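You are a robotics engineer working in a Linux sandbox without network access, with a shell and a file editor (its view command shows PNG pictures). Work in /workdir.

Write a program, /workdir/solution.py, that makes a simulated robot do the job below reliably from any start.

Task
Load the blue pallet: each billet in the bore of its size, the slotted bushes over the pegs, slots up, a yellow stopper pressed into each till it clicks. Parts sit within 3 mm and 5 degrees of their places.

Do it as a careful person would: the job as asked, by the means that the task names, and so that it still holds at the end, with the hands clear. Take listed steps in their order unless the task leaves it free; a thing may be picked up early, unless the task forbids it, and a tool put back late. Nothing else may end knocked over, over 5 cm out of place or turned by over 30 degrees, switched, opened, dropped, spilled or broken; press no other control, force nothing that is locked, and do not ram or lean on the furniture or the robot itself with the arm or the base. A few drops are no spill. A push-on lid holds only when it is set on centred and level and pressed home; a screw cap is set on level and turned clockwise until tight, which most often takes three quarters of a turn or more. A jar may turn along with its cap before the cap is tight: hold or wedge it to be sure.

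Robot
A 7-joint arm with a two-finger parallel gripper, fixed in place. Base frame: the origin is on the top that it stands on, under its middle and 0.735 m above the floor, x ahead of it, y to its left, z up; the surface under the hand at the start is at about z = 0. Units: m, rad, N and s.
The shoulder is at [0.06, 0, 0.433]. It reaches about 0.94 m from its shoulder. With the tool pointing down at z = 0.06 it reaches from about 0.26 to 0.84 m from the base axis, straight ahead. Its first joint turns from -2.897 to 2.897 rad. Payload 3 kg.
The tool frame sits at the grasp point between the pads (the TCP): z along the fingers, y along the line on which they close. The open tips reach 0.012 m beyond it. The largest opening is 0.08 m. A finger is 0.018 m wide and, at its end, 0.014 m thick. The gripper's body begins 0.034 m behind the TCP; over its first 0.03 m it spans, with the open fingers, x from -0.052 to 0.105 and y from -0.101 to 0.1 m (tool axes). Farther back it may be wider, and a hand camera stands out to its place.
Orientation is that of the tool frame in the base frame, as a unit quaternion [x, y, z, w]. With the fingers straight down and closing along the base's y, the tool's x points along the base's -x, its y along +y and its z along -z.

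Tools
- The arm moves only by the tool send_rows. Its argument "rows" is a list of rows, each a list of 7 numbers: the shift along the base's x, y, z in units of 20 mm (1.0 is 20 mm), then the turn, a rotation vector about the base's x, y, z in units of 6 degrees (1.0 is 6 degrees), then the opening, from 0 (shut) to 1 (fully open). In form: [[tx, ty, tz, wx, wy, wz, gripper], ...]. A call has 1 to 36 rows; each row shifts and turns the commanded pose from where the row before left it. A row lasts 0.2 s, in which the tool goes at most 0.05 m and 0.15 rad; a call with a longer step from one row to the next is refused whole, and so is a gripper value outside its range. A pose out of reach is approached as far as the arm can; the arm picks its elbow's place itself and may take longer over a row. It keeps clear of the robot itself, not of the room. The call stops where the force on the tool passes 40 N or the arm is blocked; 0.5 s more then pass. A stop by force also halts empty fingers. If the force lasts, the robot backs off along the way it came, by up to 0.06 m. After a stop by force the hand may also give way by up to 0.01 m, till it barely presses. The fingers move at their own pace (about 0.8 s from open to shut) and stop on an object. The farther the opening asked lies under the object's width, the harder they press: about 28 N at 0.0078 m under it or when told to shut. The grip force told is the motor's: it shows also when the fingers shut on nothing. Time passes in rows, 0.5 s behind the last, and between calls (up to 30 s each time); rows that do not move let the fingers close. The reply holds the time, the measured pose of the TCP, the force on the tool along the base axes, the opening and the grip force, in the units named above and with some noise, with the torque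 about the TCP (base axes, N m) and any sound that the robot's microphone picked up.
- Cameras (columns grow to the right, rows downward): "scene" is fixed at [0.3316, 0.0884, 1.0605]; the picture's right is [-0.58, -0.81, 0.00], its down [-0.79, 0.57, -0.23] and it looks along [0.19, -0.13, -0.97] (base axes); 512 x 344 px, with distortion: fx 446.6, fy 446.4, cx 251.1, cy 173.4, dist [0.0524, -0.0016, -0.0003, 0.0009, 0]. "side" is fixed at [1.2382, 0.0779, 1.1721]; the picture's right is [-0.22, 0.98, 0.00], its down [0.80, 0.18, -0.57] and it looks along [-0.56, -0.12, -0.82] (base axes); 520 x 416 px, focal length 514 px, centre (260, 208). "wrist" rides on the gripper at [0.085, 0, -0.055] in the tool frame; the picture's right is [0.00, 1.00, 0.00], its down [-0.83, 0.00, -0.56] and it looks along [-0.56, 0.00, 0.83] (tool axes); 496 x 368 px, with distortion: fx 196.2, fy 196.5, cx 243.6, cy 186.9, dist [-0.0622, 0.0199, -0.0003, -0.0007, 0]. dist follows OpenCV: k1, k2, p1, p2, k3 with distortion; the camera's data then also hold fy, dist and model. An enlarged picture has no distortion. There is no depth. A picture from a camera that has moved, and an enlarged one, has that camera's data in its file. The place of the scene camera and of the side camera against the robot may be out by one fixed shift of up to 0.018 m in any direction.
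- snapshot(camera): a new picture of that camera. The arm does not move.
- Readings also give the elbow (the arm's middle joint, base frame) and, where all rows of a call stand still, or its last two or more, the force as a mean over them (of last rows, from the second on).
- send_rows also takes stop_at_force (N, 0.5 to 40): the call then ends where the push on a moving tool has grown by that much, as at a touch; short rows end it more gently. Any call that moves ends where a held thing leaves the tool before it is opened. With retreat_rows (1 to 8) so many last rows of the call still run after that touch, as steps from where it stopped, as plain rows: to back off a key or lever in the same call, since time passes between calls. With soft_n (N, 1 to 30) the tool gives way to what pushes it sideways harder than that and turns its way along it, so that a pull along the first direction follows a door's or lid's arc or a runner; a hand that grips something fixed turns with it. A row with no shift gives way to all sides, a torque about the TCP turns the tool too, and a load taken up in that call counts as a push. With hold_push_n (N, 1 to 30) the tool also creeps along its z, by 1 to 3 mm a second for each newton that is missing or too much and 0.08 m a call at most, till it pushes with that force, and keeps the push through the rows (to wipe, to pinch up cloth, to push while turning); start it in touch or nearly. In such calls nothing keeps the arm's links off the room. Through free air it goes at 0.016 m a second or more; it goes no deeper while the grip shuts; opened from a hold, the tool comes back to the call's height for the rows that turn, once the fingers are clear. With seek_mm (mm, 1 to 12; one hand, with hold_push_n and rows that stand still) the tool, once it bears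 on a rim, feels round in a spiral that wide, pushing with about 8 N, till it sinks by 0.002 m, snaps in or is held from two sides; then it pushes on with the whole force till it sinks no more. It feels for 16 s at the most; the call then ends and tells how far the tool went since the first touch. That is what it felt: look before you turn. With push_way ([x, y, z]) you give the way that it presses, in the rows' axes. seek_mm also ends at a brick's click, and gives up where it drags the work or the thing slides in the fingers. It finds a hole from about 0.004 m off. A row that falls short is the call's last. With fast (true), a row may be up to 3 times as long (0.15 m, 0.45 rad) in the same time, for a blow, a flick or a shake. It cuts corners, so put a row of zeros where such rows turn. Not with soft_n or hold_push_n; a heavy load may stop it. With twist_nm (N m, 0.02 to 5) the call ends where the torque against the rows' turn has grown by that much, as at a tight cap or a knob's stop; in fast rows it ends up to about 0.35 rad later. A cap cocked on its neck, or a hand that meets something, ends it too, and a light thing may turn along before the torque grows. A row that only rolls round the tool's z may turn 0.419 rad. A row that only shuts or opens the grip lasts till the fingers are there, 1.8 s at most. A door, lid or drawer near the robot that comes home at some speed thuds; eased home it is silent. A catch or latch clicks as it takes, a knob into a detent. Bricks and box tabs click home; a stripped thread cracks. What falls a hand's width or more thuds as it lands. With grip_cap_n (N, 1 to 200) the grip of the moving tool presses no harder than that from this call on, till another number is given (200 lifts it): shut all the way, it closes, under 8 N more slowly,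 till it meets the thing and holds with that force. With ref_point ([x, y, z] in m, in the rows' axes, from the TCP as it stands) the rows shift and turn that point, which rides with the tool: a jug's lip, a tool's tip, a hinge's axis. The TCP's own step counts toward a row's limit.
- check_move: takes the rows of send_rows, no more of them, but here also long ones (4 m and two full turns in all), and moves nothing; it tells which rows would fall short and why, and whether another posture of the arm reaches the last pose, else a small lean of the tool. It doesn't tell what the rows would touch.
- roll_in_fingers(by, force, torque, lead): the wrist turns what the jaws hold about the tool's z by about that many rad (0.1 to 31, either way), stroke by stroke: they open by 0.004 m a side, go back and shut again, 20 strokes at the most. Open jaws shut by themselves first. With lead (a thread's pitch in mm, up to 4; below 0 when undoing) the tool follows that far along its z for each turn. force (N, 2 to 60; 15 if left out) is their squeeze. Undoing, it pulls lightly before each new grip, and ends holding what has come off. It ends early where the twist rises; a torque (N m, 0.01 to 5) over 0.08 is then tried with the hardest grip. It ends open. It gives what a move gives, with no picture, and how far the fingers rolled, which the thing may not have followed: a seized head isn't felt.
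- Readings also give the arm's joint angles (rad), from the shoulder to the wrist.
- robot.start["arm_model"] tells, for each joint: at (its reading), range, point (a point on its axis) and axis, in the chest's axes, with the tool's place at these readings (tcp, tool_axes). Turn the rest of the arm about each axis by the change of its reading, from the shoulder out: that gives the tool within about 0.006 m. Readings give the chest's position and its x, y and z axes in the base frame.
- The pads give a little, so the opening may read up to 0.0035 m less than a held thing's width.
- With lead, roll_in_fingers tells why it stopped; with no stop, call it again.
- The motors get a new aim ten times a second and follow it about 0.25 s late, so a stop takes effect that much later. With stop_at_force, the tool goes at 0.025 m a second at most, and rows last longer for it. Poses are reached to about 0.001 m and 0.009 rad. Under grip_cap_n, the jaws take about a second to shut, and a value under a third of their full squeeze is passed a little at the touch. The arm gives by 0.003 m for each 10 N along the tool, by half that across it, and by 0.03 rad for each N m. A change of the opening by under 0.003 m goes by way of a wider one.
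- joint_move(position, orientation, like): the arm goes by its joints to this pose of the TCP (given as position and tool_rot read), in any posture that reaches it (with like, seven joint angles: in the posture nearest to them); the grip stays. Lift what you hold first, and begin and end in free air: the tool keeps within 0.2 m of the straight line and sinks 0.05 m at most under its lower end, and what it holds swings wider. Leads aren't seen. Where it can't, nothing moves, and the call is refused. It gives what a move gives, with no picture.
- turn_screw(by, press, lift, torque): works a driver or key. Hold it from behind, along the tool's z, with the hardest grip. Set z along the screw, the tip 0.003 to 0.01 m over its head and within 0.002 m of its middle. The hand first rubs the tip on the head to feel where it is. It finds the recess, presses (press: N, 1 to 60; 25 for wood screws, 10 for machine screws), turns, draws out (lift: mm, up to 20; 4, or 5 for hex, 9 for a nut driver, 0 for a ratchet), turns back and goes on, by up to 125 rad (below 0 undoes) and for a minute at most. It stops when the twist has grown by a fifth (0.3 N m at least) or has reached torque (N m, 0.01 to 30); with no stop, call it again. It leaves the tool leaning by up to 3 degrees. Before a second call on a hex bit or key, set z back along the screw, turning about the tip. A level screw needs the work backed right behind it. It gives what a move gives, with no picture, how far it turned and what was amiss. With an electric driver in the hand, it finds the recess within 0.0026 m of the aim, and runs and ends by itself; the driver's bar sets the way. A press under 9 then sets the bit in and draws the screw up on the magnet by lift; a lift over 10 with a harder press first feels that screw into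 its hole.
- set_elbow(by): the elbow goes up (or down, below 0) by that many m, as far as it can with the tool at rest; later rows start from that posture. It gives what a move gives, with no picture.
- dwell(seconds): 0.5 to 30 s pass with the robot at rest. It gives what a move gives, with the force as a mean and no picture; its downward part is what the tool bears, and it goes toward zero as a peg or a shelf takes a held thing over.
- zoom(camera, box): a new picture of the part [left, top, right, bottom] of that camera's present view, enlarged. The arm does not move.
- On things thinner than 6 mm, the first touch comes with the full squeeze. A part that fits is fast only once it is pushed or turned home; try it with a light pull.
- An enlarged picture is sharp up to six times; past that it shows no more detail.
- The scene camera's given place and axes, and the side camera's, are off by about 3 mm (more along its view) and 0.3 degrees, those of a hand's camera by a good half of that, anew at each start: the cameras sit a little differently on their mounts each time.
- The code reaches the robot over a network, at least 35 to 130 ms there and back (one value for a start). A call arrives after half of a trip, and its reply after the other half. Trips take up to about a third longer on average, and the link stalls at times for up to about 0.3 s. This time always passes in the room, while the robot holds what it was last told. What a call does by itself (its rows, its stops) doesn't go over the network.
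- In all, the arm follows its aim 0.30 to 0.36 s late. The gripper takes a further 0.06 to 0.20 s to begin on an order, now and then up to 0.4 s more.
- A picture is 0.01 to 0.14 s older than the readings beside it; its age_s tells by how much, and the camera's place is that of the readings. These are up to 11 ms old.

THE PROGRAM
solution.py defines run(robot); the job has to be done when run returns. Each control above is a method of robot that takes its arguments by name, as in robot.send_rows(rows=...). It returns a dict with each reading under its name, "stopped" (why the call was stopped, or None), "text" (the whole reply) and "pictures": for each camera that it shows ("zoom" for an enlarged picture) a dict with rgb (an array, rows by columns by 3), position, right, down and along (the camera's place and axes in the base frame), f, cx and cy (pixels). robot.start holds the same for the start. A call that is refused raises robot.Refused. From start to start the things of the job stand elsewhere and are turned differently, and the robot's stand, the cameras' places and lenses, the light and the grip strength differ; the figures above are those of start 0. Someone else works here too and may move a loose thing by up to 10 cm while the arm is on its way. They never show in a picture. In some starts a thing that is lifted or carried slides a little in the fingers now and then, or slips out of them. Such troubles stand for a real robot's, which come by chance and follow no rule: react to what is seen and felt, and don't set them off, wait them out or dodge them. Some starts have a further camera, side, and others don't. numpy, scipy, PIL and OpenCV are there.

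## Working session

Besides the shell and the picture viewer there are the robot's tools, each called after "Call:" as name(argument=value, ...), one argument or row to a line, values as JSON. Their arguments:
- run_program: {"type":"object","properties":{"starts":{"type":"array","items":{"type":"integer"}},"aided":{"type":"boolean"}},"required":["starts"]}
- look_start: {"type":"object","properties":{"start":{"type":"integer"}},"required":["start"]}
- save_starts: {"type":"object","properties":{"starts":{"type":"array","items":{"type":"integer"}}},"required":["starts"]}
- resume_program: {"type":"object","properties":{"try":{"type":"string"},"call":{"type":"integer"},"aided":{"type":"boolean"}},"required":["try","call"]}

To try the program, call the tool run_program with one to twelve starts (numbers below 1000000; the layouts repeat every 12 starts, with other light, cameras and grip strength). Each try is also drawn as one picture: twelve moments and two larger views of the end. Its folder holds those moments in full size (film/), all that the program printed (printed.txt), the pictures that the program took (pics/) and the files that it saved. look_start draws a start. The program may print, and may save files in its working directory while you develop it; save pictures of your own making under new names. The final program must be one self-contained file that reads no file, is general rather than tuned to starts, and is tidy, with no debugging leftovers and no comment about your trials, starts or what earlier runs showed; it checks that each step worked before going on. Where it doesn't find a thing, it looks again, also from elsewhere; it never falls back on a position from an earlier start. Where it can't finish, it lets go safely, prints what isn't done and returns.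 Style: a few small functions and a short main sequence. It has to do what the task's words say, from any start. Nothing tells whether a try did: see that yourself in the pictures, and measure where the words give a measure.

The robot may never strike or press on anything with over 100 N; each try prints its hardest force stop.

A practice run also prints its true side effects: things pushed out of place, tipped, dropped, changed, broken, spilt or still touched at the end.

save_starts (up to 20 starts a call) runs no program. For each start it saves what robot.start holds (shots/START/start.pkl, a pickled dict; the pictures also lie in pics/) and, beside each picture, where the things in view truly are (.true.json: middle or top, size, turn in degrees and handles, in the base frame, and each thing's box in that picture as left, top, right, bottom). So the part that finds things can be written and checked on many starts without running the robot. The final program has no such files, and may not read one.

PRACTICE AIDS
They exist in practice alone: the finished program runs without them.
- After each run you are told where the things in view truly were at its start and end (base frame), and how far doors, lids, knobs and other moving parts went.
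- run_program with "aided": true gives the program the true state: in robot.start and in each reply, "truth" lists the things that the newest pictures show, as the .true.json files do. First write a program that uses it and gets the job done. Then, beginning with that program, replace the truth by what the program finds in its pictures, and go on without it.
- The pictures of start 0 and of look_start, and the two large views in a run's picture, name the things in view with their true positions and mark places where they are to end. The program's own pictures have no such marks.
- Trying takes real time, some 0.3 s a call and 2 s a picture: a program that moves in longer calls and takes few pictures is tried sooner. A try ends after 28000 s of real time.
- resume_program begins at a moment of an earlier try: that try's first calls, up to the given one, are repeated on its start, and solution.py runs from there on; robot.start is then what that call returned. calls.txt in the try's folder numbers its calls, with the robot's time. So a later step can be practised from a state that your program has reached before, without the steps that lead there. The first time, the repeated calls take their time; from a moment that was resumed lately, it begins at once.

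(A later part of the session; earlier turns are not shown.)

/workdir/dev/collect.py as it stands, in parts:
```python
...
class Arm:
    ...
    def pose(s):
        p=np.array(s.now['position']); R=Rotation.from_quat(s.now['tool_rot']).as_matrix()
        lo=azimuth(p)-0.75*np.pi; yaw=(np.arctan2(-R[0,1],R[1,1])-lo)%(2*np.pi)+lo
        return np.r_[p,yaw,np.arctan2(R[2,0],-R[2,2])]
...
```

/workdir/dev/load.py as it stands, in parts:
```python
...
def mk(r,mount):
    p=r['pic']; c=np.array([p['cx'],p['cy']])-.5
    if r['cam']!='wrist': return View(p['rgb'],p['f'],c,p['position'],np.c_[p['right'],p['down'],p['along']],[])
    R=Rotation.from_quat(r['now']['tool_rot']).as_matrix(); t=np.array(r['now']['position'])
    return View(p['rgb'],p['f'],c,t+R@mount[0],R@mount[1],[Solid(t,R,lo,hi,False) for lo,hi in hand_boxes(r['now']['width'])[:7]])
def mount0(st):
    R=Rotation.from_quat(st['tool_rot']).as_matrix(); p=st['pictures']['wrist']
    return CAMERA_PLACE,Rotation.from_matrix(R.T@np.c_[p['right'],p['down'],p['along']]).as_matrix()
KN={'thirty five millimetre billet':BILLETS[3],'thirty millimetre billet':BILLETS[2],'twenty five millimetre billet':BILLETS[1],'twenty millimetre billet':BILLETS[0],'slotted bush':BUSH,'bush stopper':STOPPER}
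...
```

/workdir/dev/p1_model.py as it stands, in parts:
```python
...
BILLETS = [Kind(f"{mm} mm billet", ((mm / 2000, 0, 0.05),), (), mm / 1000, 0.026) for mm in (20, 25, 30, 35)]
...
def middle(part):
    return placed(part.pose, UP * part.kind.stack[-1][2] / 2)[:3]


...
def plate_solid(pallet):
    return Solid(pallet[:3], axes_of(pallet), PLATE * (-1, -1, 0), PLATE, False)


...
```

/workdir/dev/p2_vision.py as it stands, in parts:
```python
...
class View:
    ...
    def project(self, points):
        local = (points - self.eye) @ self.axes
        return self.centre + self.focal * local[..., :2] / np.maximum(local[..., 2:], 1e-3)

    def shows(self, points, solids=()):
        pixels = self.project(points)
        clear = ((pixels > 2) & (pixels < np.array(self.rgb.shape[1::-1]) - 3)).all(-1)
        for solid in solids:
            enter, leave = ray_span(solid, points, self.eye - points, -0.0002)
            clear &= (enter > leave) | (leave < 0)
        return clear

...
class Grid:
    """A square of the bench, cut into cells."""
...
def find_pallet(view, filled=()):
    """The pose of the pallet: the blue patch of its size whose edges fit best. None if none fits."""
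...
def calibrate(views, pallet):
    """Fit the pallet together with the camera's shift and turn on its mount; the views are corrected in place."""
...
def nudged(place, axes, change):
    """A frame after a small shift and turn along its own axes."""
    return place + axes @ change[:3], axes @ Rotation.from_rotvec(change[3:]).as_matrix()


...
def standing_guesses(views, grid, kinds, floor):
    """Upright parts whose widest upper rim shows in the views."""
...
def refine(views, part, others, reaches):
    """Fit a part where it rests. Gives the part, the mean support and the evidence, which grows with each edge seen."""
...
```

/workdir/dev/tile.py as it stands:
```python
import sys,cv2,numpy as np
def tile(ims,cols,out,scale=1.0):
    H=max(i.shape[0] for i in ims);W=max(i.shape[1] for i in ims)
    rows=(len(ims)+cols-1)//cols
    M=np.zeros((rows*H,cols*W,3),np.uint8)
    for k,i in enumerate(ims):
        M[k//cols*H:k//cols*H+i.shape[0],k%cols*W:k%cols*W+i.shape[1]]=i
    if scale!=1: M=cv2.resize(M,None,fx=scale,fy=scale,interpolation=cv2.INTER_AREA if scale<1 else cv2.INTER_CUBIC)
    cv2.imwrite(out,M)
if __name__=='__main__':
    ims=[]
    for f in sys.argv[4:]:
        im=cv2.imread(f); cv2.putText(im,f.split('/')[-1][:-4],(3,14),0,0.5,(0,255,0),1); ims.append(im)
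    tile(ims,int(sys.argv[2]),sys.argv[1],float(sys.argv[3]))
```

```bash
cd /workdir; cat dev/p2_vision.py; cat dev/load.py; cat dev/t1.py; cat dev/collect.py
```

```text
# ---------------------------------------------------------------- vision

@dataclass
class View:
    """An undistorted picture with the camera's place and axes (right, down, along) and what hides the scene."""
    rgb: np.ndarray
    focal: float
    centre: np.ndarray
    eye: np.ndarray
    axes: np.ndarray
    blinds: list

    @cached_property
    def smooth(self):
        return cv2.GaussianBlur(self.rgb.astype(np.float32), (0, 0), 0.8)

    @cached_property
    def slopes(self):
        return [cv2.Sobel(self.smooth, cv2.CV_32F, *order, scale=1 / 8) for order in ((1, 0), (0, 1))]

    def project(self, points):
        local = (points - self.eye) @ self.axes
        return self.centre + self.focal * local[..., :2] / np.maximum(local[..., 2:], 1e-3)

    def shows(self, points, solids=()):
        pixels = self.project(points)
        clear = ((pixels > 2) & (pixels < np.array(self.rgb.shape[1::-1]) - 3)).all(-1)
        for solid in solids:
            enter, leave = ray_span(solid, points, self.eye - points, -0.0002)
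            clear &= (enter > leave) | (leave < 0)
        return clear

    def sample(self, image, points):
        """The values of an image at a two-dimensional array of points."""
        return cv2.remap(image, self.project(points).astype(np.float32), None, cv2.INTER_LINEAR)


Edges = namedtuple("Edges", "points normals offsets support")


def trace(view, model, reach):
    """Look across each visible edge of a model for the picture's nearest edge that runs the same way."""
    edges, solids = model
    points, tangents = edges(view.eye)
    seen = view.shows(points, solids + view.blinds)
    points, tangents = points[seen], tangents[seen]
    if not len(points):
        return Edges(points, points, np.zeros(0), np.zeros(0))
    normals = np.cross(points - view.eye, tangents)
    normals /= np.linalg.norm(normals, axis=1, keepdims=True)
    way = view.project(points + 1e-4 * tangents) - view.project(points)
    wx, wy = (way / np.linalg.norm(way, axis=1, keepdims=True)).T[..., None, None]
    steps = np.linspace(-reach, reach, 21)
    gx, gy = (view.sample(g, points[:, None] + steps[:, None] * normals[:, None]) for g in view.slopes)
    across, along = ((gx * wy - gy * wx) ** 2).mean(-1), ((gx * wx + gy * wy) ** 2).mean(-1)
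    match = (across - 3 * along) / (across + along + 2.0)
    best = (match * across ** 0.25 * (1 - 0.6 * (steps / reach) ** 2)).argmax(1)
    return Edges(points, normals, steps[best], np.maximum(match[np.arange(len(best)), best], 0))


def support(views, model, reach=0.0008):
    """For each visible edge point of a model, from 0 to 1, how well the pictures bear it out."""
    return np.concatenate([trace(view, model, reach).support for view in views])


def robust_step(slopes, edges, reach, away, spread):
    """The change of the unknowns that best lays a model on the edges found; `away` is their distance from the guess."""
    slopes = np.vstack(slopes) * spread
    offsets, strength = (np.concatenate(column) for column in zip(*[(e.offsets, e.support) for e in edges]))
    step = np.zeros(len(spread))
    for _ in range(5):
        weight = strength ** 2 / (reach ** 2 + (4 * (offsets - slopes @ step)) ** 2)
        weighted = slopes.T * weight
        step = np.linalg.solve(weighted @ slopes + np.eye(len(spread)), weighted @ offsets - away / spread)
    return step * spread


def pose_slopes(edges, pose):
    """How far each edge moves across itself with each of the five numbers of a pose."""
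    lever = np.cross(edges.points - pose[:3], edges.normals)
    return np.c_[edges.normals, lever[:, 2], lever @ axes_of(pose)[:, 1]]


def fit(views, model_at, guess, spread, reaches):
    """Refine a pose; `spread` tells how far off each of its numbers may be."""
    pose, spread = guess, np.array(spread) + 1e-9
    for reach in reaches:
        edges = [trace(view, model_at(pose), reach) for view in views]
        pose = pose + robust_step([pose_slopes(e, pose) for e in edges], edges, reach, pose - guess, spread)
    return pose


class Grid:
    """A square of the bench, cut into cells."""

    def __init__(self, centre, half, cell):
        self.cell, self.corner = cell, np.asarray(centre[:2]) - half
        steps = np.arange(0, 2 * half, cell)
        self.xy = np.stack(np.meshgrid(steps, steps, indexing="ij"), -1) + self.corner

    def points(self, z):
        return np.dstack([self.xy, np.full(self.xy.shape[:2], z)])

    def cells(self, points):
        index = np.clip(np.rint((points[..., :2] - self.corner) / self.cell), 0, len(self.xy) - 1).astype(int)
        return index[..., 0], index[..., 1]

    def peaks(self, score, count, apart):
        """The cells of the highest local maxima."""
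        found = np.argwhere(score == ndimage.maximum_filter(score, int(2 * apart / self.cell)))
        return [tuple(cell) for cell in found[np.argsort(-score[tuple(found.T)])[:count]]]


def hue_share(rgb, low, high, saturation):
    """1 where a colour is saturated and its hue, in degrees, lies in a range, else 0."""
    hsv = cv2.cvtColor(rgb, cv2.COLOR_RGB2HSV)
    return ((hsv[..., 0] > low) & (hsv[..., 0] < high) & (hsv[..., 1] > saturation)).astype(np.float32)


def find_pallet(view, filled=()):
    """The pose of the pallet: the blue patch of its size whose edges fit best. None if none fits."""
    grid = Grid((0.3, 0), 0.9, 0.004)
    blue = hue_share(view.sample(view.smooth, grid.points(PLATE[2])), 195, 250, 0.2)
    window = Grid((0, 0), 0.18, grid.cell)
    yaws, scores = np.radians(np.arange(0, 180, 5)), []
    for yaw in yaws:
        beyond = (np.abs(window.points(0) @ axes_of((0, 0, 0, yaw, 0))) - PLATE)[..., :2].max(-1)
        inside, around = beyond < 0, (beyond > 0.004) & (beyond < 0.024)
        scores.append(cv2.filter2D(blue, -1, inside / inside.sum() - around / around.sum()))
    scores, best, best_quality = np.array(scores), None, 0.45
    for cell in grid.peaks(scores.max(0), 3, 0.08):
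        for turn in (0, np.pi):
            guess = np.r_[grid.xy[cell], 0, yaws[scores[:, cell[0], cell[1]].argmax()] + turn, 0]
            pose = fit([view], lambda p: pallet_model(p, filled), guess, (0.01, 0.01, 0.01, 0.1, 0),
                       (0.008, 0.006, 0.004, 0.003, 0.002))
            held = support([view], pallet_model(pose, filled), 0.0015)
            if len(held) > 300 and scores.max(0)[cell] > 0.5 and held.mean() > best_quality:
                best, best_quality = pose, held.mean()
    return best


def calibrate(views, pallet):
    """Fit the pallet together with the camera's shift and turn on its mount; the views are corrected in place."""
    spread = np.array([0.02, 0.02, 0.003, 0.1, 1e-9] + [0.002] * 3 + [0.003] * 3)
    total = np.zeros(len(spread))
    for reach in (0.005, 0.003, 0.002, 0.0015, 0.001, 0.001, 0.001):
        pose = pallet + total[:5]
        edges = [trace(view, pallet_model(pose, ()), reach) for view in views]
        slopes = [np.c_[pose_slopes(e, pose), -e.normals @ v.axes, np.cross(e.normals, e.points - v.eye) @ v.axes]
                  for e, v in zip(edges, views)]
        step = robust_step(slopes, edges, reach, total, spread)
        total += step
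        for view in views:
            view.eye, view.axes = nudged(view.eye, view.axes, step[5:])
    return pallet + total[:5], total[5:]


def nudged(place, axes, change):
    """A frame after a small shift and turn along its own axes."""
    return place + axes @ change[:3], axes @ Rotation.from_rotvec(change[3:]).as_matrix()


def edge_field(views, grid, z):
    """The directions of the edges that the views agree on at a height, as doubled angles."""
    points = grid.points(z)
    total, count = np.zeros((2, *points.shape[:2]), np.float32), np.zeros(points.shape[:2], np.float32)
    for view in views:
        flat, seen = view.sample(view.smooth, points), view.shows(points)
        gy, gx = (cv2.Sobel(flat, cv2.CV_32F, *order, scale=1 / 8) for order in ((1, 0), (0, 1)))
        xx, yy, xy = (gx * gx).mean(-1), (gy * gy).mean(-1), (gx * gy).mean(-1)
        total += seen * np.array([xx - yy, 2 * xy]) / (xx + yy + 6.0)
        count += seen
    return total / np.maximum(count, 1.5)


def match_curve(field, grid, curve):
    """For each cell, how well a level curve round it lies on the edges of a field."""
    points, tangents = curve
    window = Grid((0, 0), 24.5 * grid.cell, grid.cell)
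    window.corner = window.corner + grid.cell / 2
    angle = 2 * np.arctan2(tangents[:, 1], tangents[:, 0])
    score = 0
    for layer, weight in zip(field, (-np.cos(angle), -np.sin(angle))):
        kernel = np.zeros((49, 49), np.float32)
        np.add.at(kernel, window.cells(points), weight / len(points))
        score = score + cv2.filter2D(layer, -1, kernel)
    return score


def standing_guesses(views, grid, kinds, floor):
    """Upright parts whose widest upper rim shows in the views."""
    fields = {}
    for kind in kinds:
        radius, _, top = max(kind.stack)
        if top not in fields:
            fields[top] = edge_field(views, grid, floor + top)
        score = match_curve(fields[top], grid, ring(radius, 0))
        for cell in grid.peaks(score, 14 if kind in (BUSH, STOPPER) else 8, 0.012):
            yield Part(kind, np.r_[grid.xy[cell], floor, 0, 0])


def colour_fits(views, part):
    """A stopper is yellow; the other parts are bare metal, which mirrors the pallet but no warm colour."""
    height = part.kind.stack[-1][2]
    core = joined([ring(0.004, UP * height * share) for share in (0.7, 0.95)], part.pose)[0]
    shares = [(hue_share(colours, 30, 65, 0.55).mean(), 1 - hue_share(colours, 40, 330, 0.0).mean()
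               if cv2.cvtColor(colours, cv2.COLOR_RGB2HSV)[..., 1].mean() > 0.4 else 0)
              for view in views if view.shows(core, view.blinds).all()
              for colours in [view.sample(view.smooth, core[None])]]
    yellow, warm = np.median(shares, axis=0) if shares else (0, 1)
    return yellow > 0.6 if part.kind is STOPPER else yellow < 0.4 and warm < 0.5


def refine(views, part, others, reaches):
    """Fit a part where it rests. Gives the part, the mean support and the evidence, which grows with each edge seen."""
    views = [view for view in views if view.shows(middle(part))]
    if not views:
        return part, 0, 0
    spread = (0.005, 0.005, 0, 0.2 if 0.1 < part.pose[4] < 3 else 0, 0)
    part = Part(part.kind, fit(views, lambda p: part_model(Part(part.kind, p), others), part.pose, spread, reaches))
    held = support(views, part_model(part, others))
    if len(held) < 25 or not colour_fits(views, part):
        return part, 0, 0
    return part, held.mean(), (held - 0.4).sum() / len(views)
import pickle,glob,json,sys,time
sys.path.insert(0,'dev')
from tile import tile
exec(open('dev/p1_model.py').read()+open('dev/p2_vision.py').read())
np.set_printoptions(precision=4,suppress=True,linewidth=160)
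def mk(r,mount):
    p=r['pic']; c=np.array([p['cx'],p['cy']])-.5
    if r['cam']!='wrist': return View(p['rgb'],p['f'],c,p['position'],np.c_[p['right'],p['down'],p['along']],[])
    R=Rotation.from_quat(r['now']['tool_rot']).as_matrix(); t=np.array(r['now']['position'])
    return View(p['rgb'],p['f'],c,t+R@mount[0],R@mount[1],[Solid(t,R,lo,hi,False) for lo,hi in hand_boxes(r['now']['width'])[:7]])
def mount0(st):
    R=Rotation.from_quat(st['tool_rot']).as_matrix(); p=st['pictures']['wrist']
    return CAMERA_PLACE,Rotation.from_matrix(R.T@np.c_[p['right'],p['down'],p['along']]).as_matrix()
KN={'thirty five millimetre billet':BILLETS[3],'thirty millimetre billet':BILLETS[2],'twenty five millimetre billet':BILLETS[1],'twenty millimetre billet':BILLETS[0],'slotted bush':BUSH,'bush stopper':STOPPER}
def draw(view,models,scale=1):
    im=cv2.resize(view.rgb[...,::-1],None,fx=scale,fy=scale,interpolation=cv2.INTER_CUBIC).copy()
    for m in models:
        e=trace(view,m,0.0008)
        for u,s in zip(view.project(e.points),e.support): cv2.circle(im,tuple(np.round(((u+.5)*scale-.5)*16).astype(int)),14,(0,int(255*s),int(255*(1-s))),-1,cv2.LINE_AA,4)
    return im
exec(open('dev/load.py').read())
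for f in sorted(glob.glob('runs/011_*/survey.pkl')):
    D=pickle.load(open(f,'rb')); m=mount0(D['start']); rec=D['rec']
    t=time.time(); P=find_pallet(mk(rec[0],m)); t1=time.time()-t
    cal=[mk(r,m) for r in rec if r['tag']=='cal']
    P1=find_pallet(cal[0]); t=time.time()
    P2,e=calibrate(cal,P1); m=nudged(*m,e)
    print(f,'scene',P,'%.1fs'%t1,'cal',P2,e*1000,'%.1fs'%(time.time()-t),[round(float(support([v],pallet_model(P2,())).mean()),2) for v in cal])
    V=[mk(r,m) for r in rec if r['tag']=='survey']
    T=[(KN[x['name']],np.array(x['centre'])) for x in D['start']['truth'] if x['name'] in KN]
    t=time.time(); out=[]
    for g in standing_guesses(V,Grid(P2,0.55,0.0015),BILLETS+[BUSH,STOPPER],P2[2]):
        p,q,ev=refine(V,g,[plate_solid(P2)],(0.003,0.002,0.001))
        k,c=min(T,key=lambda x:np.linalg.norm(x[1][:2]-p.pose[:2])); d=np.linalg.norm(c[:2]-p.pose[:2])
        out.append((k is p.kind and d<0.004,d<0.02,p.kind.name[:4],round(float(q),2),round(float(ev)),round(float(d*1000),1),np.round(p.pose[:2],2).tolist()))
    print('  %.1fs true'%(time.time()-t),len([o for o in out if o[0]]),[o[2:6] for o in out if o[0]])
    print('  wrongkind',[o[2:5] for o in sorted(out,key=lambda o:-o[3]) if not o[0] and o[1]][:6])
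    print('  false',[o[2:5]+(o[6],) for o in sorted(out,key=lambda o:-o[3]) if not o[1]][:4])
import numpy as np, cv2, pickle
from scipy.spatial.transform import Rotation
def axes(pose): return Rotation.from_euler("ZY",[pose[3],np.pi+pose[4]]).as_matrix()
def azimuth(p): return np.arctan2(p[1],p[0]-0.06)
class Arm:
    def __init__(s,robot): s.robot=robot; s.now=robot.start; s.rec=[]
    def pose(s):
        p=np.array(s.now['position']); R=Rotation.from_quat(s.now['tool_rot']).as_matrix()
        lo=azimuth(p)-0.75*np.pi; yaw=(np.arctan2(-R[0,1],R[1,1])-lo)%(2*np.pi)+lo
        return np.r_[p,yaw,np.arctan2(R[2,0],-R[2,2])]
    def move(s,goal):
        a=s.pose(); d=goal-a
        n=int(max(np.linalg.norm(d[:3])/0.04,np.linalg.norm(d[3:])/0.13))+1
        P=[a+d*(i+1)/n for i in range(n)]+[goal]
        last=a[:3],Rotation.from_quat(s.now['tool_rot']).as_matrix(); rows=[]
        for q in P:
            rows.append([*((q[:3]-last[0])/0.02).tolist(),*(Rotation.from_matrix(axes(q)@last[1].T).as_rotvec(degrees=True)/6).tolist(),1]); last=q[:3],axes(q)
        while rows:
            s.now=s.robot.send_rows(rows=rows[:36]); rows=rows[36:]
        e=s.pose()-goal
        if np.abs(e[:3]).max()>0.006 or np.abs(e[3:]).max()>0.03 or s.now['stopped']: print('off',np.round(goal,2),np.round(e,3),s.now['joint angles'])
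    def zoom(s,cam,box,tag):
        r=s.robot.zoom(camera=cam,box=box)
        s.rec.append(dict(tag=tag,cam=cam,pic=r['pictures']['zoom'],now={k:s.now[k] for k in ('position','tool_rot','width','joint angles')},truth=r.get('truth')))
def eye(cam,yaw,tilt):
    q=np.r_[cam,yaw,tilt]; q[:3]-=axes(q)@[.085,0,-.055]; return q
def run(robot):
    a=Arm(robot)
    q=a.pose(); q[2]=0.35; a.move(q)
    a.zoom('scene',[0,0,512,344],'scene')
    P=None
    for t in robot.start['truth']+a.rec[-1]['truth']:
        if 'pallet' in t['name']: P=np.array(t['centre'])
    if P is None:
        bt=[t for t in robot.start['truth'] if 'pulse' in t['name']][0]['centre']
        P=np.array([0.54,-0.025,0]) if bt[0]>0.3 else np.array([0.364,-0.4,0])
    P[2]=0.03
    az=azimuth(P); out=np.array([np.cos(az),np.sin(az),0]); side=np.array([-np.sin(az),np.cos(az),0])
    for r,l,t in ((.24,.1,.35),(.38,.1,.35),(.52,.1,.3),(.62,.1,.05),(.62,-.1,.05),(.52,-.1,.3),(.38,-.1,.35),(.24,-.1,.35)):
        a.move(eye(np.array([.06,0,.42])+r*out+l*side,az,t))
        a.zoom('wrist',[84,0,404,238],'survey')
    for yaw,t in ((0,.35),(-1.3,0),(1.5,0),(2.9,.35)):
        q=np.r_[P,az+yaw,t]; q[:3]-=axes(q)@(np.array([.085,0,-.055])+0.27*np.array([-.33,0,.944]))
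        a.move(q); a.zoom('wrist',[94,10,394,232],'cal')
    pickle.dump(dict(rec=a.rec,start={k:v for k,v in robot.start.items()},P=P),open('survey.pkl','wb'))
```

View /workdir/start0/pics/000_scene.png

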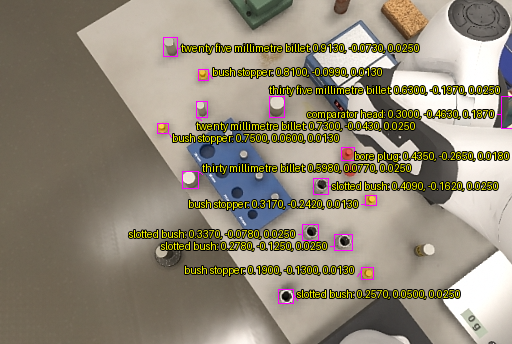

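```bash
cd /workdir; cat > dev/t2.py <<'E'
exec(open('dev/load.py').read())
D=pickle.load(open('runs/011_start0/survey.pkl','rb'))
tile([r['pic']['rgb'][...,::-1] for r in D['rec'] if r['tag']=='survey'],4,'dev/a.png',0.8)
print([r['pic']['rgb'].shape for r in D['rec']],[r['pic']['f'] for r in D['rec']])
for t in D['start']['truth']: print(t['name'],t.get('centre'),t.get('size'))
E
python3 dev/t2.py; cat dev/tile.py; ls shots; nproc
```

```text
[(346, 512, 3), (369, 496, 3), (369, 496, 3), (369, 496, 3), (369, 496, 3), (369, 496, 3), (369, 496, 3), (369, 496, 3), (369, 496, 3), (369, 496, 3), (369, 496, 3), (369, 496, 3), (369, 496, 3)] [451.8, 289.7, 289.7, 289.7, 289.7, 289.7, 289.7, 289.7, 289.7, 308.7, 308.7, 308.7, 308.7]
thirty five millimetre billet [0.63, -0.197, 0.025] [0.035, 0.035, 0.05]
thirty millimetre billet [0.598, 0.077, 0.025] [0.03, 0.03, 0.05]
twenty five millimetre billet [0.913, -0.073, 0.025] [0.025, 0.025, 0.05]
twenty millimetre billet [0.73, -0.043, 0.025] [0.02, 0.02, 0.05]
slotted bush [0.409, -0.162, 0.025] [0.03, 0.03, 0.05]
slotted bush [0.257, 0.05, 0.025] [0.03, 0.03, 0.05]
slotted bush [0.278, -0.125, 0.025] [0.03, 0.03, 0.05]
slotted bush [0.337, -0.078, 0.025] [0.03, 0.03, 0.05]
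bush stopper [0.81, -0.099, 0.013] [0.026, 0.026, 0.025]
bush stopper [0.75, 0.06, 0.013] [0.026, 0.026, 0.025]
bush stopper [0.317, -0.242, 0.013] [0.026, 0.026, 0.025]
bush stopper [0.19, -0.13, 0.013] [0.026, 0.026, 0.025]
comparator head [0.3, -0.463, 0.187] None
pulse button [0.492, -0.355, 0.075] None
demagnetiser power switch [0.492, -0.43, 0.081] None
bore plug [0.435, -0.265, 0.018] [0.03, 0.03, 0.036]
import sys,cv2,numpy as np
def tile(ims,cols,out,scale=1.0):
    H=max(i.shape[0] for i in ims);W=max(i.shape[1] for i in ims)
    rows=(len(ims)+cols-1)//cols
    M=np.zeros((rows*H,cols*W,3),np.uint8)
    for k,i in enumerate(ims):
        M[k//cols*H:k//cols*H+i.shape[0],k%cols*W:k%cols*W+i.shape[1]]=i
    if scale!=1: M=cv2.resize(M,None,fx=scale,fy=scale,interpolation=cv2.INTER_AREA if scale<1 else cv2.INTER_CUBIC)
    cv2.imwrite(out,M)
if __name__=='__main__':
    ims=[]
    for f in sys.argv[4:]:
        im=cv2.imread(f); cv2.putText(im,f.split('/')[-1][:-4],(3,14),0,0.5,(0,255,0),1); ims.append(im)
    tile(ims,int(sys.argv[2]),sys.argv[1],float(sys.argv[3]))
0
1
10
11
12
13
14
15
16
17
18
19
2
3
4
5
6
7
8
9
2
```

View /workdir/dev/a.png

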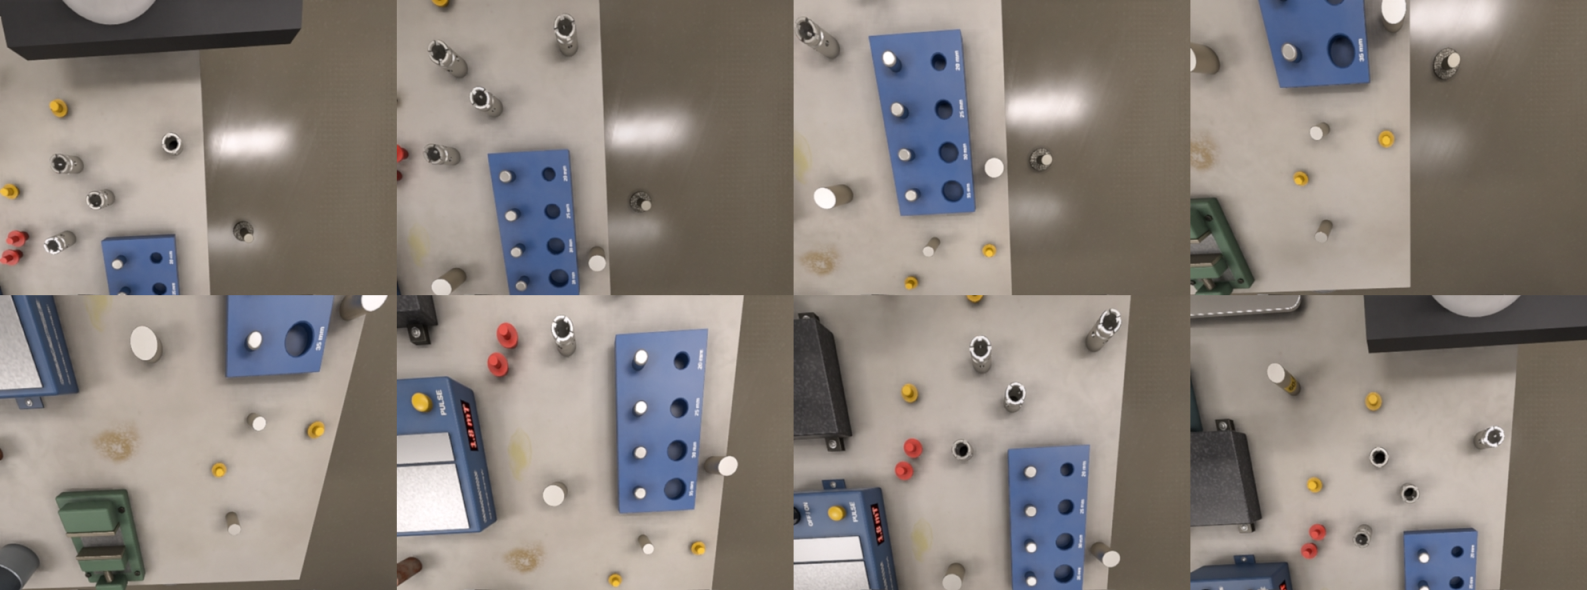

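```bash
cd /workdir; cat > dev/lay.py <<'E'
exec(open('dev/load.py').read())
def truth(s):
    T={}
    for f in sorted(glob.glob(f'shots/{s}/pics/*.true.json')):
        j=json.load(open(f)); j=j if isinstance(j,list) else j.get('things',j)
        for t in j:
            T[(t['name'],tuple(np.round(t.get('centre',t.get('top')),2)))]=t
    return list(T.values())
if __name__=='__main__':
    for s in range(12):
        T=truth(s)+truth(s+12) if s+12<20 else truth(s)
        seen=set(); o=[]
        for t in T:
            c=t.get('centre',t.get('top')); k=(t['name'],round(c[0],2),round(c[1],2))
            if k in seen: continue
            seen.add(k)
            n=KN[t['name']].name[:2] if t['name'] in KN else t['name'][:6]
            o.append('%s(%.2f,%.2f)'%(n,c[0],c[1]))
        print(s,' '.join(sorted(o)))
E
python3 dev/lay.py; ls shots/0 shots/0/pics; python3 dev/tile.py dev/a.png 4 0.8 shots/{0,1,2,3,4,5,6,7,8,9,10,11}/pics/000_scene.png
```

```text
0 20(0.73,-0.04) 25(0.91,-0.07) 30(0.60,0.08) 35(0.63,-0.20) bore p(0.43,-0.27) compar(0.30,-0.46) demagn(0.49,-0.43) pulse (0.49,-0.35) sl(0.26,0.05) sl(0.28,-0.12) sl(0.34,-0.08) sl(0.41,-0.16) st(0.19,-0.13) st(0.32,-0.24) st(0.75,0.06) st(0.81,-0.10)
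1 20(0.32,-0.54) 25(0.22,-0.41) 30(0.37,-0.74) 35(0.49,-0.52) bore p(0.11,-0.46) bore p(0.12,-0.49) demagn(0.04,-0.65) parts (0.36,-0.40) pulse (0.10,-0.60) sl(0.07,-0.26) sl(0.17,-0.34) sl(0.18,-0.25) sl(0.26,-0.22) st(0.26,-0.59) st(0.34,-0.23) st(0.42,-0.66) st(0.46,-0.60)
2 20(0.71,-0.08) 25(0.73,-0.03) 30(0.80,-0.11) 35(0.91,0.04) parts (0.54,-0.03) sl(0.30,-0.04) sl(0.32,-0.29) sl(0.46,-0.16) sl(0.53,0.08) st(0.38,-0.12) st(0.53,-0.14) st(0.56,-0.24) st(0.71,0.06)
3 20(0.55,0.21) 25(0.61,0.39) 30(0.57,0.33) 35(0.67,0.27) bore p(0.49,0.12) compar(0.54,-0.12) demagn(0.65,0.04) parts (0.40,0.36) pulse (0.60,0.10) sl(0.24,0.19) sl(0.27,0.24) sl(0.39,0.11) sl(0.43,0.16) st(0.16,0.22) st(0.47,0.22) st(0.52,0.29) st(0.61,0.61)
4 20(0.62,0.07) 25(0.72,-0.12) 30(0.77,-0.19) 35(0.91,-0.02) 35(0.91,-0.03) bore p(0.40,-0.24) bore p(0.43,-0.27) parts (0.54,-0.03) pulse (0.49,-0.35) sl(0.26,-0.12) sl(0.34,-0.21) sl(0.52,-0.25) sl(0.53,-0.20) st(0.25,-0.02) st(0.35,-0.08) st(0.59,-0.18) st(0.75,0.02)
5 20(0.71,-0.03) 25(0.75,0.02) 30(0.65,-0.13) 35(0.76,-0.12) bore p(0.35,-0.24) bore p(0.39,-0.27) parts (0.49,-0.03) pulse (0.44,-0.35) sl(0.19,0.06) sl(0.27,0.04) sl(0.33,-0.17) sl(0.45,-0.21) st(0.25,-0.27) st(0.30,-0.10) st(0.41,-0.15) st(0.77,-0.03)
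6 20(0.47,-0.18) 25(0.55,0.13) 30(0.68,-0.20) 35(0.68,-0.01) bore p(0.34,-0.21) compar(0.20,-0.41) demagn(0.39,-0.38) parts (0.44,0.03) pulse (0.39,-0.30) sl(0.19,0.05) sl(0.21,0.11) sl(0.45,-0.13) sl(0.47,0.13) st(0.21,-0.09) st(0.53,-0.12) st(0.54,-0.08) st(0.63,0.05)
7 20(0.77,-0.09) 25(0.71,-0.09) 30(0.39,-0.10) 35(0.72,-0.03) bore p(0.35,-0.20) bore p(0.39,-0.21) compar(0.25,-0.41) demagn(0.44,-0.38) parts (0.49,0.03) pulse (0.44,-0.30) sl(0.25,-0.08) sl(0.33,-0.09) sl(0.50,0.12) sl(0.60,-0.10) st(0.28,0.08) st(0.52,-0.10) st(0.57,-0.17) st(0.68,0.04)
8 20(0.41,0.60) 25(0.48,0.22) 30(0.50,0.51) 35(0.68,0.39) bore p(0.39,0.11) bore p(0.42,0.12) parts (0.33,0.36) pulse (0.53,0.10) sl(0.16,0.20) sl(0.17,0.28) sl(0.31,0.15) sl(0.43,0.53) st(0.25,0.17) st(0.36,0.24) st(0.44,0.28) st(0.51,0.63)
9 20(0.62,-0.14) 25(0.79,0.03) 30(0.52,-0.23) 35(0.71,-0.11) bore p(0.40,-0.24) bore p(0.43,-0.27) demagn(0.49,-0.43) pulse (0.49,-0.35) sl(0.26,-0.20) sl(0.32,-0.03) sl(0.37,-0.11) sl(0.44,-0.18) st(0.34,0.07) st(0.37,-0.17) st(0.47,-0.13) st(0.88,-0.00)
10 20(0.68,0.01) 25(0.43,-0.19) 30(0.69,-0.17) 35(0.66,-0.11) parts (0.44,-0.03) sl(0.16,-0.06) sl(0.22,-0.06) sl(0.29,-0.18) sl(0.44,0.08) st(0.23,0.02) st(0.29,-0.13) st(0.50,-0.16) st(0.55,-0.15)
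11 20(0.51,0.07) 25(0.59,-0.25) 30(0.75,0.03) 35(0.80,-0.08) parts (0.54,-0.03) sl(0.25,-0.03) sl(0.29,-0.21) sl(0.64,0.08) sl(0.72,-0.06) st(0.34,-0.02) st(0.53,-0.20) st(0.65,-0.14) st(0.74,-0.12)
shots/0:
pics
start.pkl

shots/0/pics:
000_scene.json
000_scene.png
000_scene.true.json
000_side.json
000_side.png
000_side.true.json
000_wrist.json
000_wrist.png
000_wrist.true.json
```

View /workdir/dev/a.png

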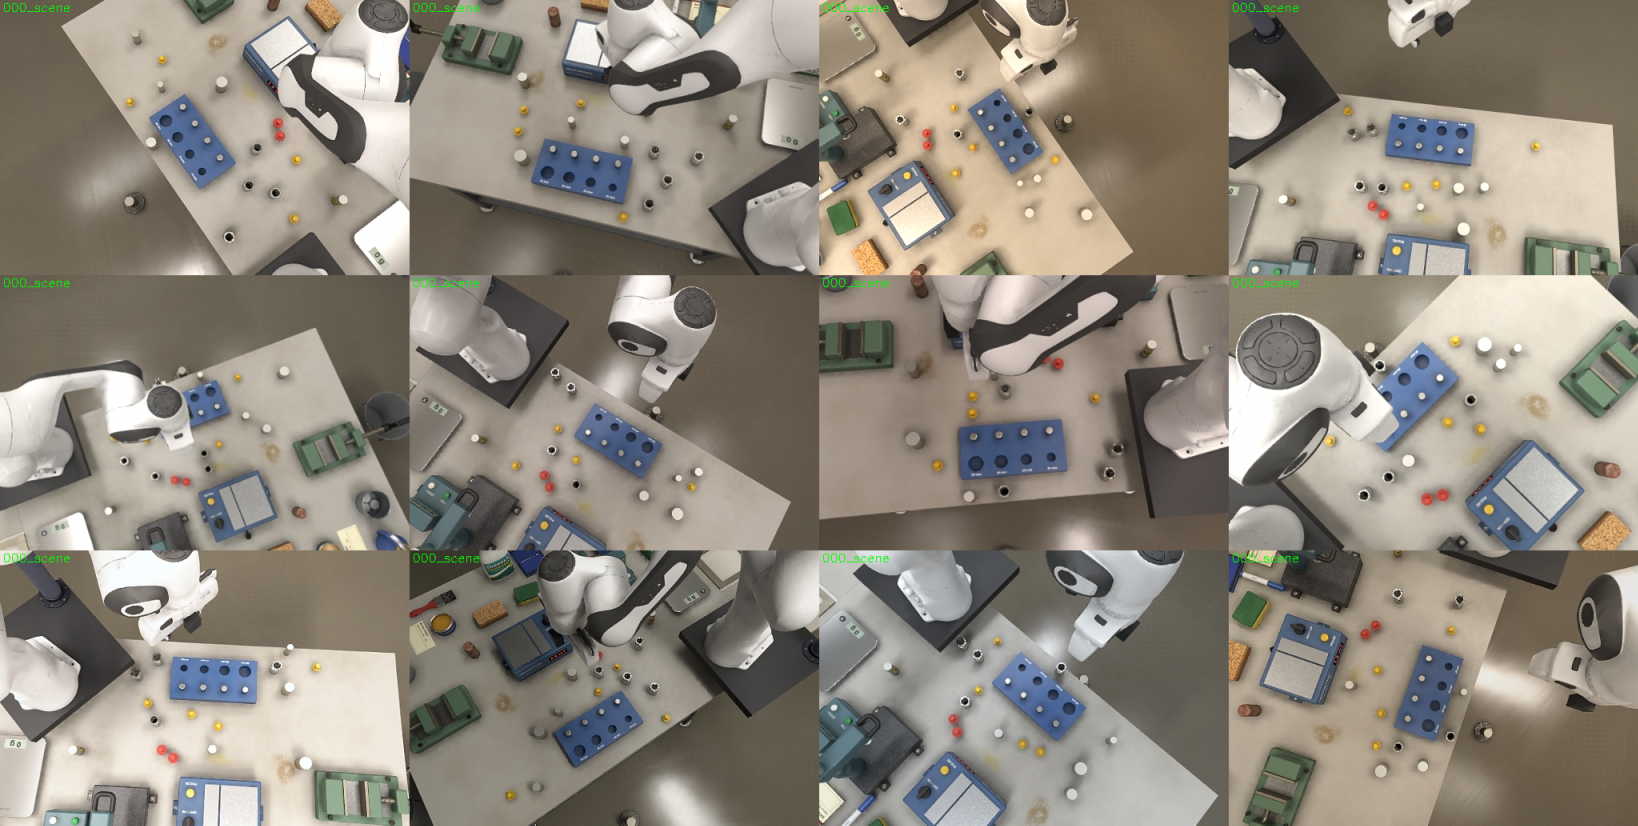

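```bash
cd /workdir; cat > dev/t2.py <<'E'
exec(open('dev/load.py').read())
ims=[]
for f in sorted(glob.glob('runs/011_*/survey.pkl')):
    D=pickle.load(open(f,'rb')); m=mount0(D['start']); rec=D['rec']
    cal=[mk(r,m) for r in rec if r['tag']=='cal']
    P2,e=calibrate(cal,find_pallet(cal[0])); m=nudged(*m,e)
    V=[mk(r,m) for r in rec if r['tag']=='survey']
    T=[(KN[x['name']],np.array(x['centre'])) for x in D['start']['truth'] if x['name'] in KN]
    c=[refine(V,g,[plate_solid(P2)],(0.003,0.002,0.001)) for g in standing_guesses(V,Grid(P2,0.55,0.0015),[BILLETS[1]],P2[2])]
    c=sorted(c,key=lambda x:-x[1])[:2]
    for p,q,ev in c:
        vs=sorted([v for v in V if v.shows(middle(p))],key=lambda v:np.linalg.norm(v.eye-p.pose[:3]))
        print(f,p.pose[:2],q,len(vs))
        vs=(vs+vs+vs)[:3] if len(vs)<3 else [vs[0],vs[1],vs[-1]]
        for v in vs:
            u=v.project(middle(p)); cr=cv2.getRectSubPix(v.rgb,(56,56),tuple(u.astype(float)))
            ims.append(cv2.resize(cr[...,::-1],None,fx=3,fy=3,interpolation=cv2.INTER_CUBIC))
tile(ims,6,'dev/a.png',1)
E
python3 dev/t2.py
```

```text
runs/011_start0/survey.pkl [ 0.1563 -0.264 ] 0.8362929710010257 1
runs/011_start0/survey.pkl [ 0.9138 -0.0727] 0.7660456526390765 2
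runs/011_start1/survey.pkl [ 0.2208 -0.4061] 0.7686535587578303 6
runs/011_start1/survey.pkl [-0.0758 -0.297 ] 0.6940579776723488 2
runs/011_start10/survey.pkl [ 0.4298 -0.1874] 0.8369645427757197 6
runs/011_start10/survey.pkl [ 0.6889 -0.1731] 0.6660208343307228 4
runs/011_start3/survey.pkl [ 0.2962 -0.0748] 0.8516845038146704 1
runs/011_start3/survey.pkl [0.6127 0.3929] 0.7773283377543186 4
runs/011_start6/survey.pkl [0.5503 0.1346] 0.841514217213508 4
runs/011_start6/survey.pkl [0.2161 0.1099] 0.6132557019974134 4
runs/011_start9/survey.pkl [ 0.1557 -0.2638] 0.813864996195012 1
runs/011_start9/survey.pkl [0.7943 0.0291] 0.7081942138990042 4
```

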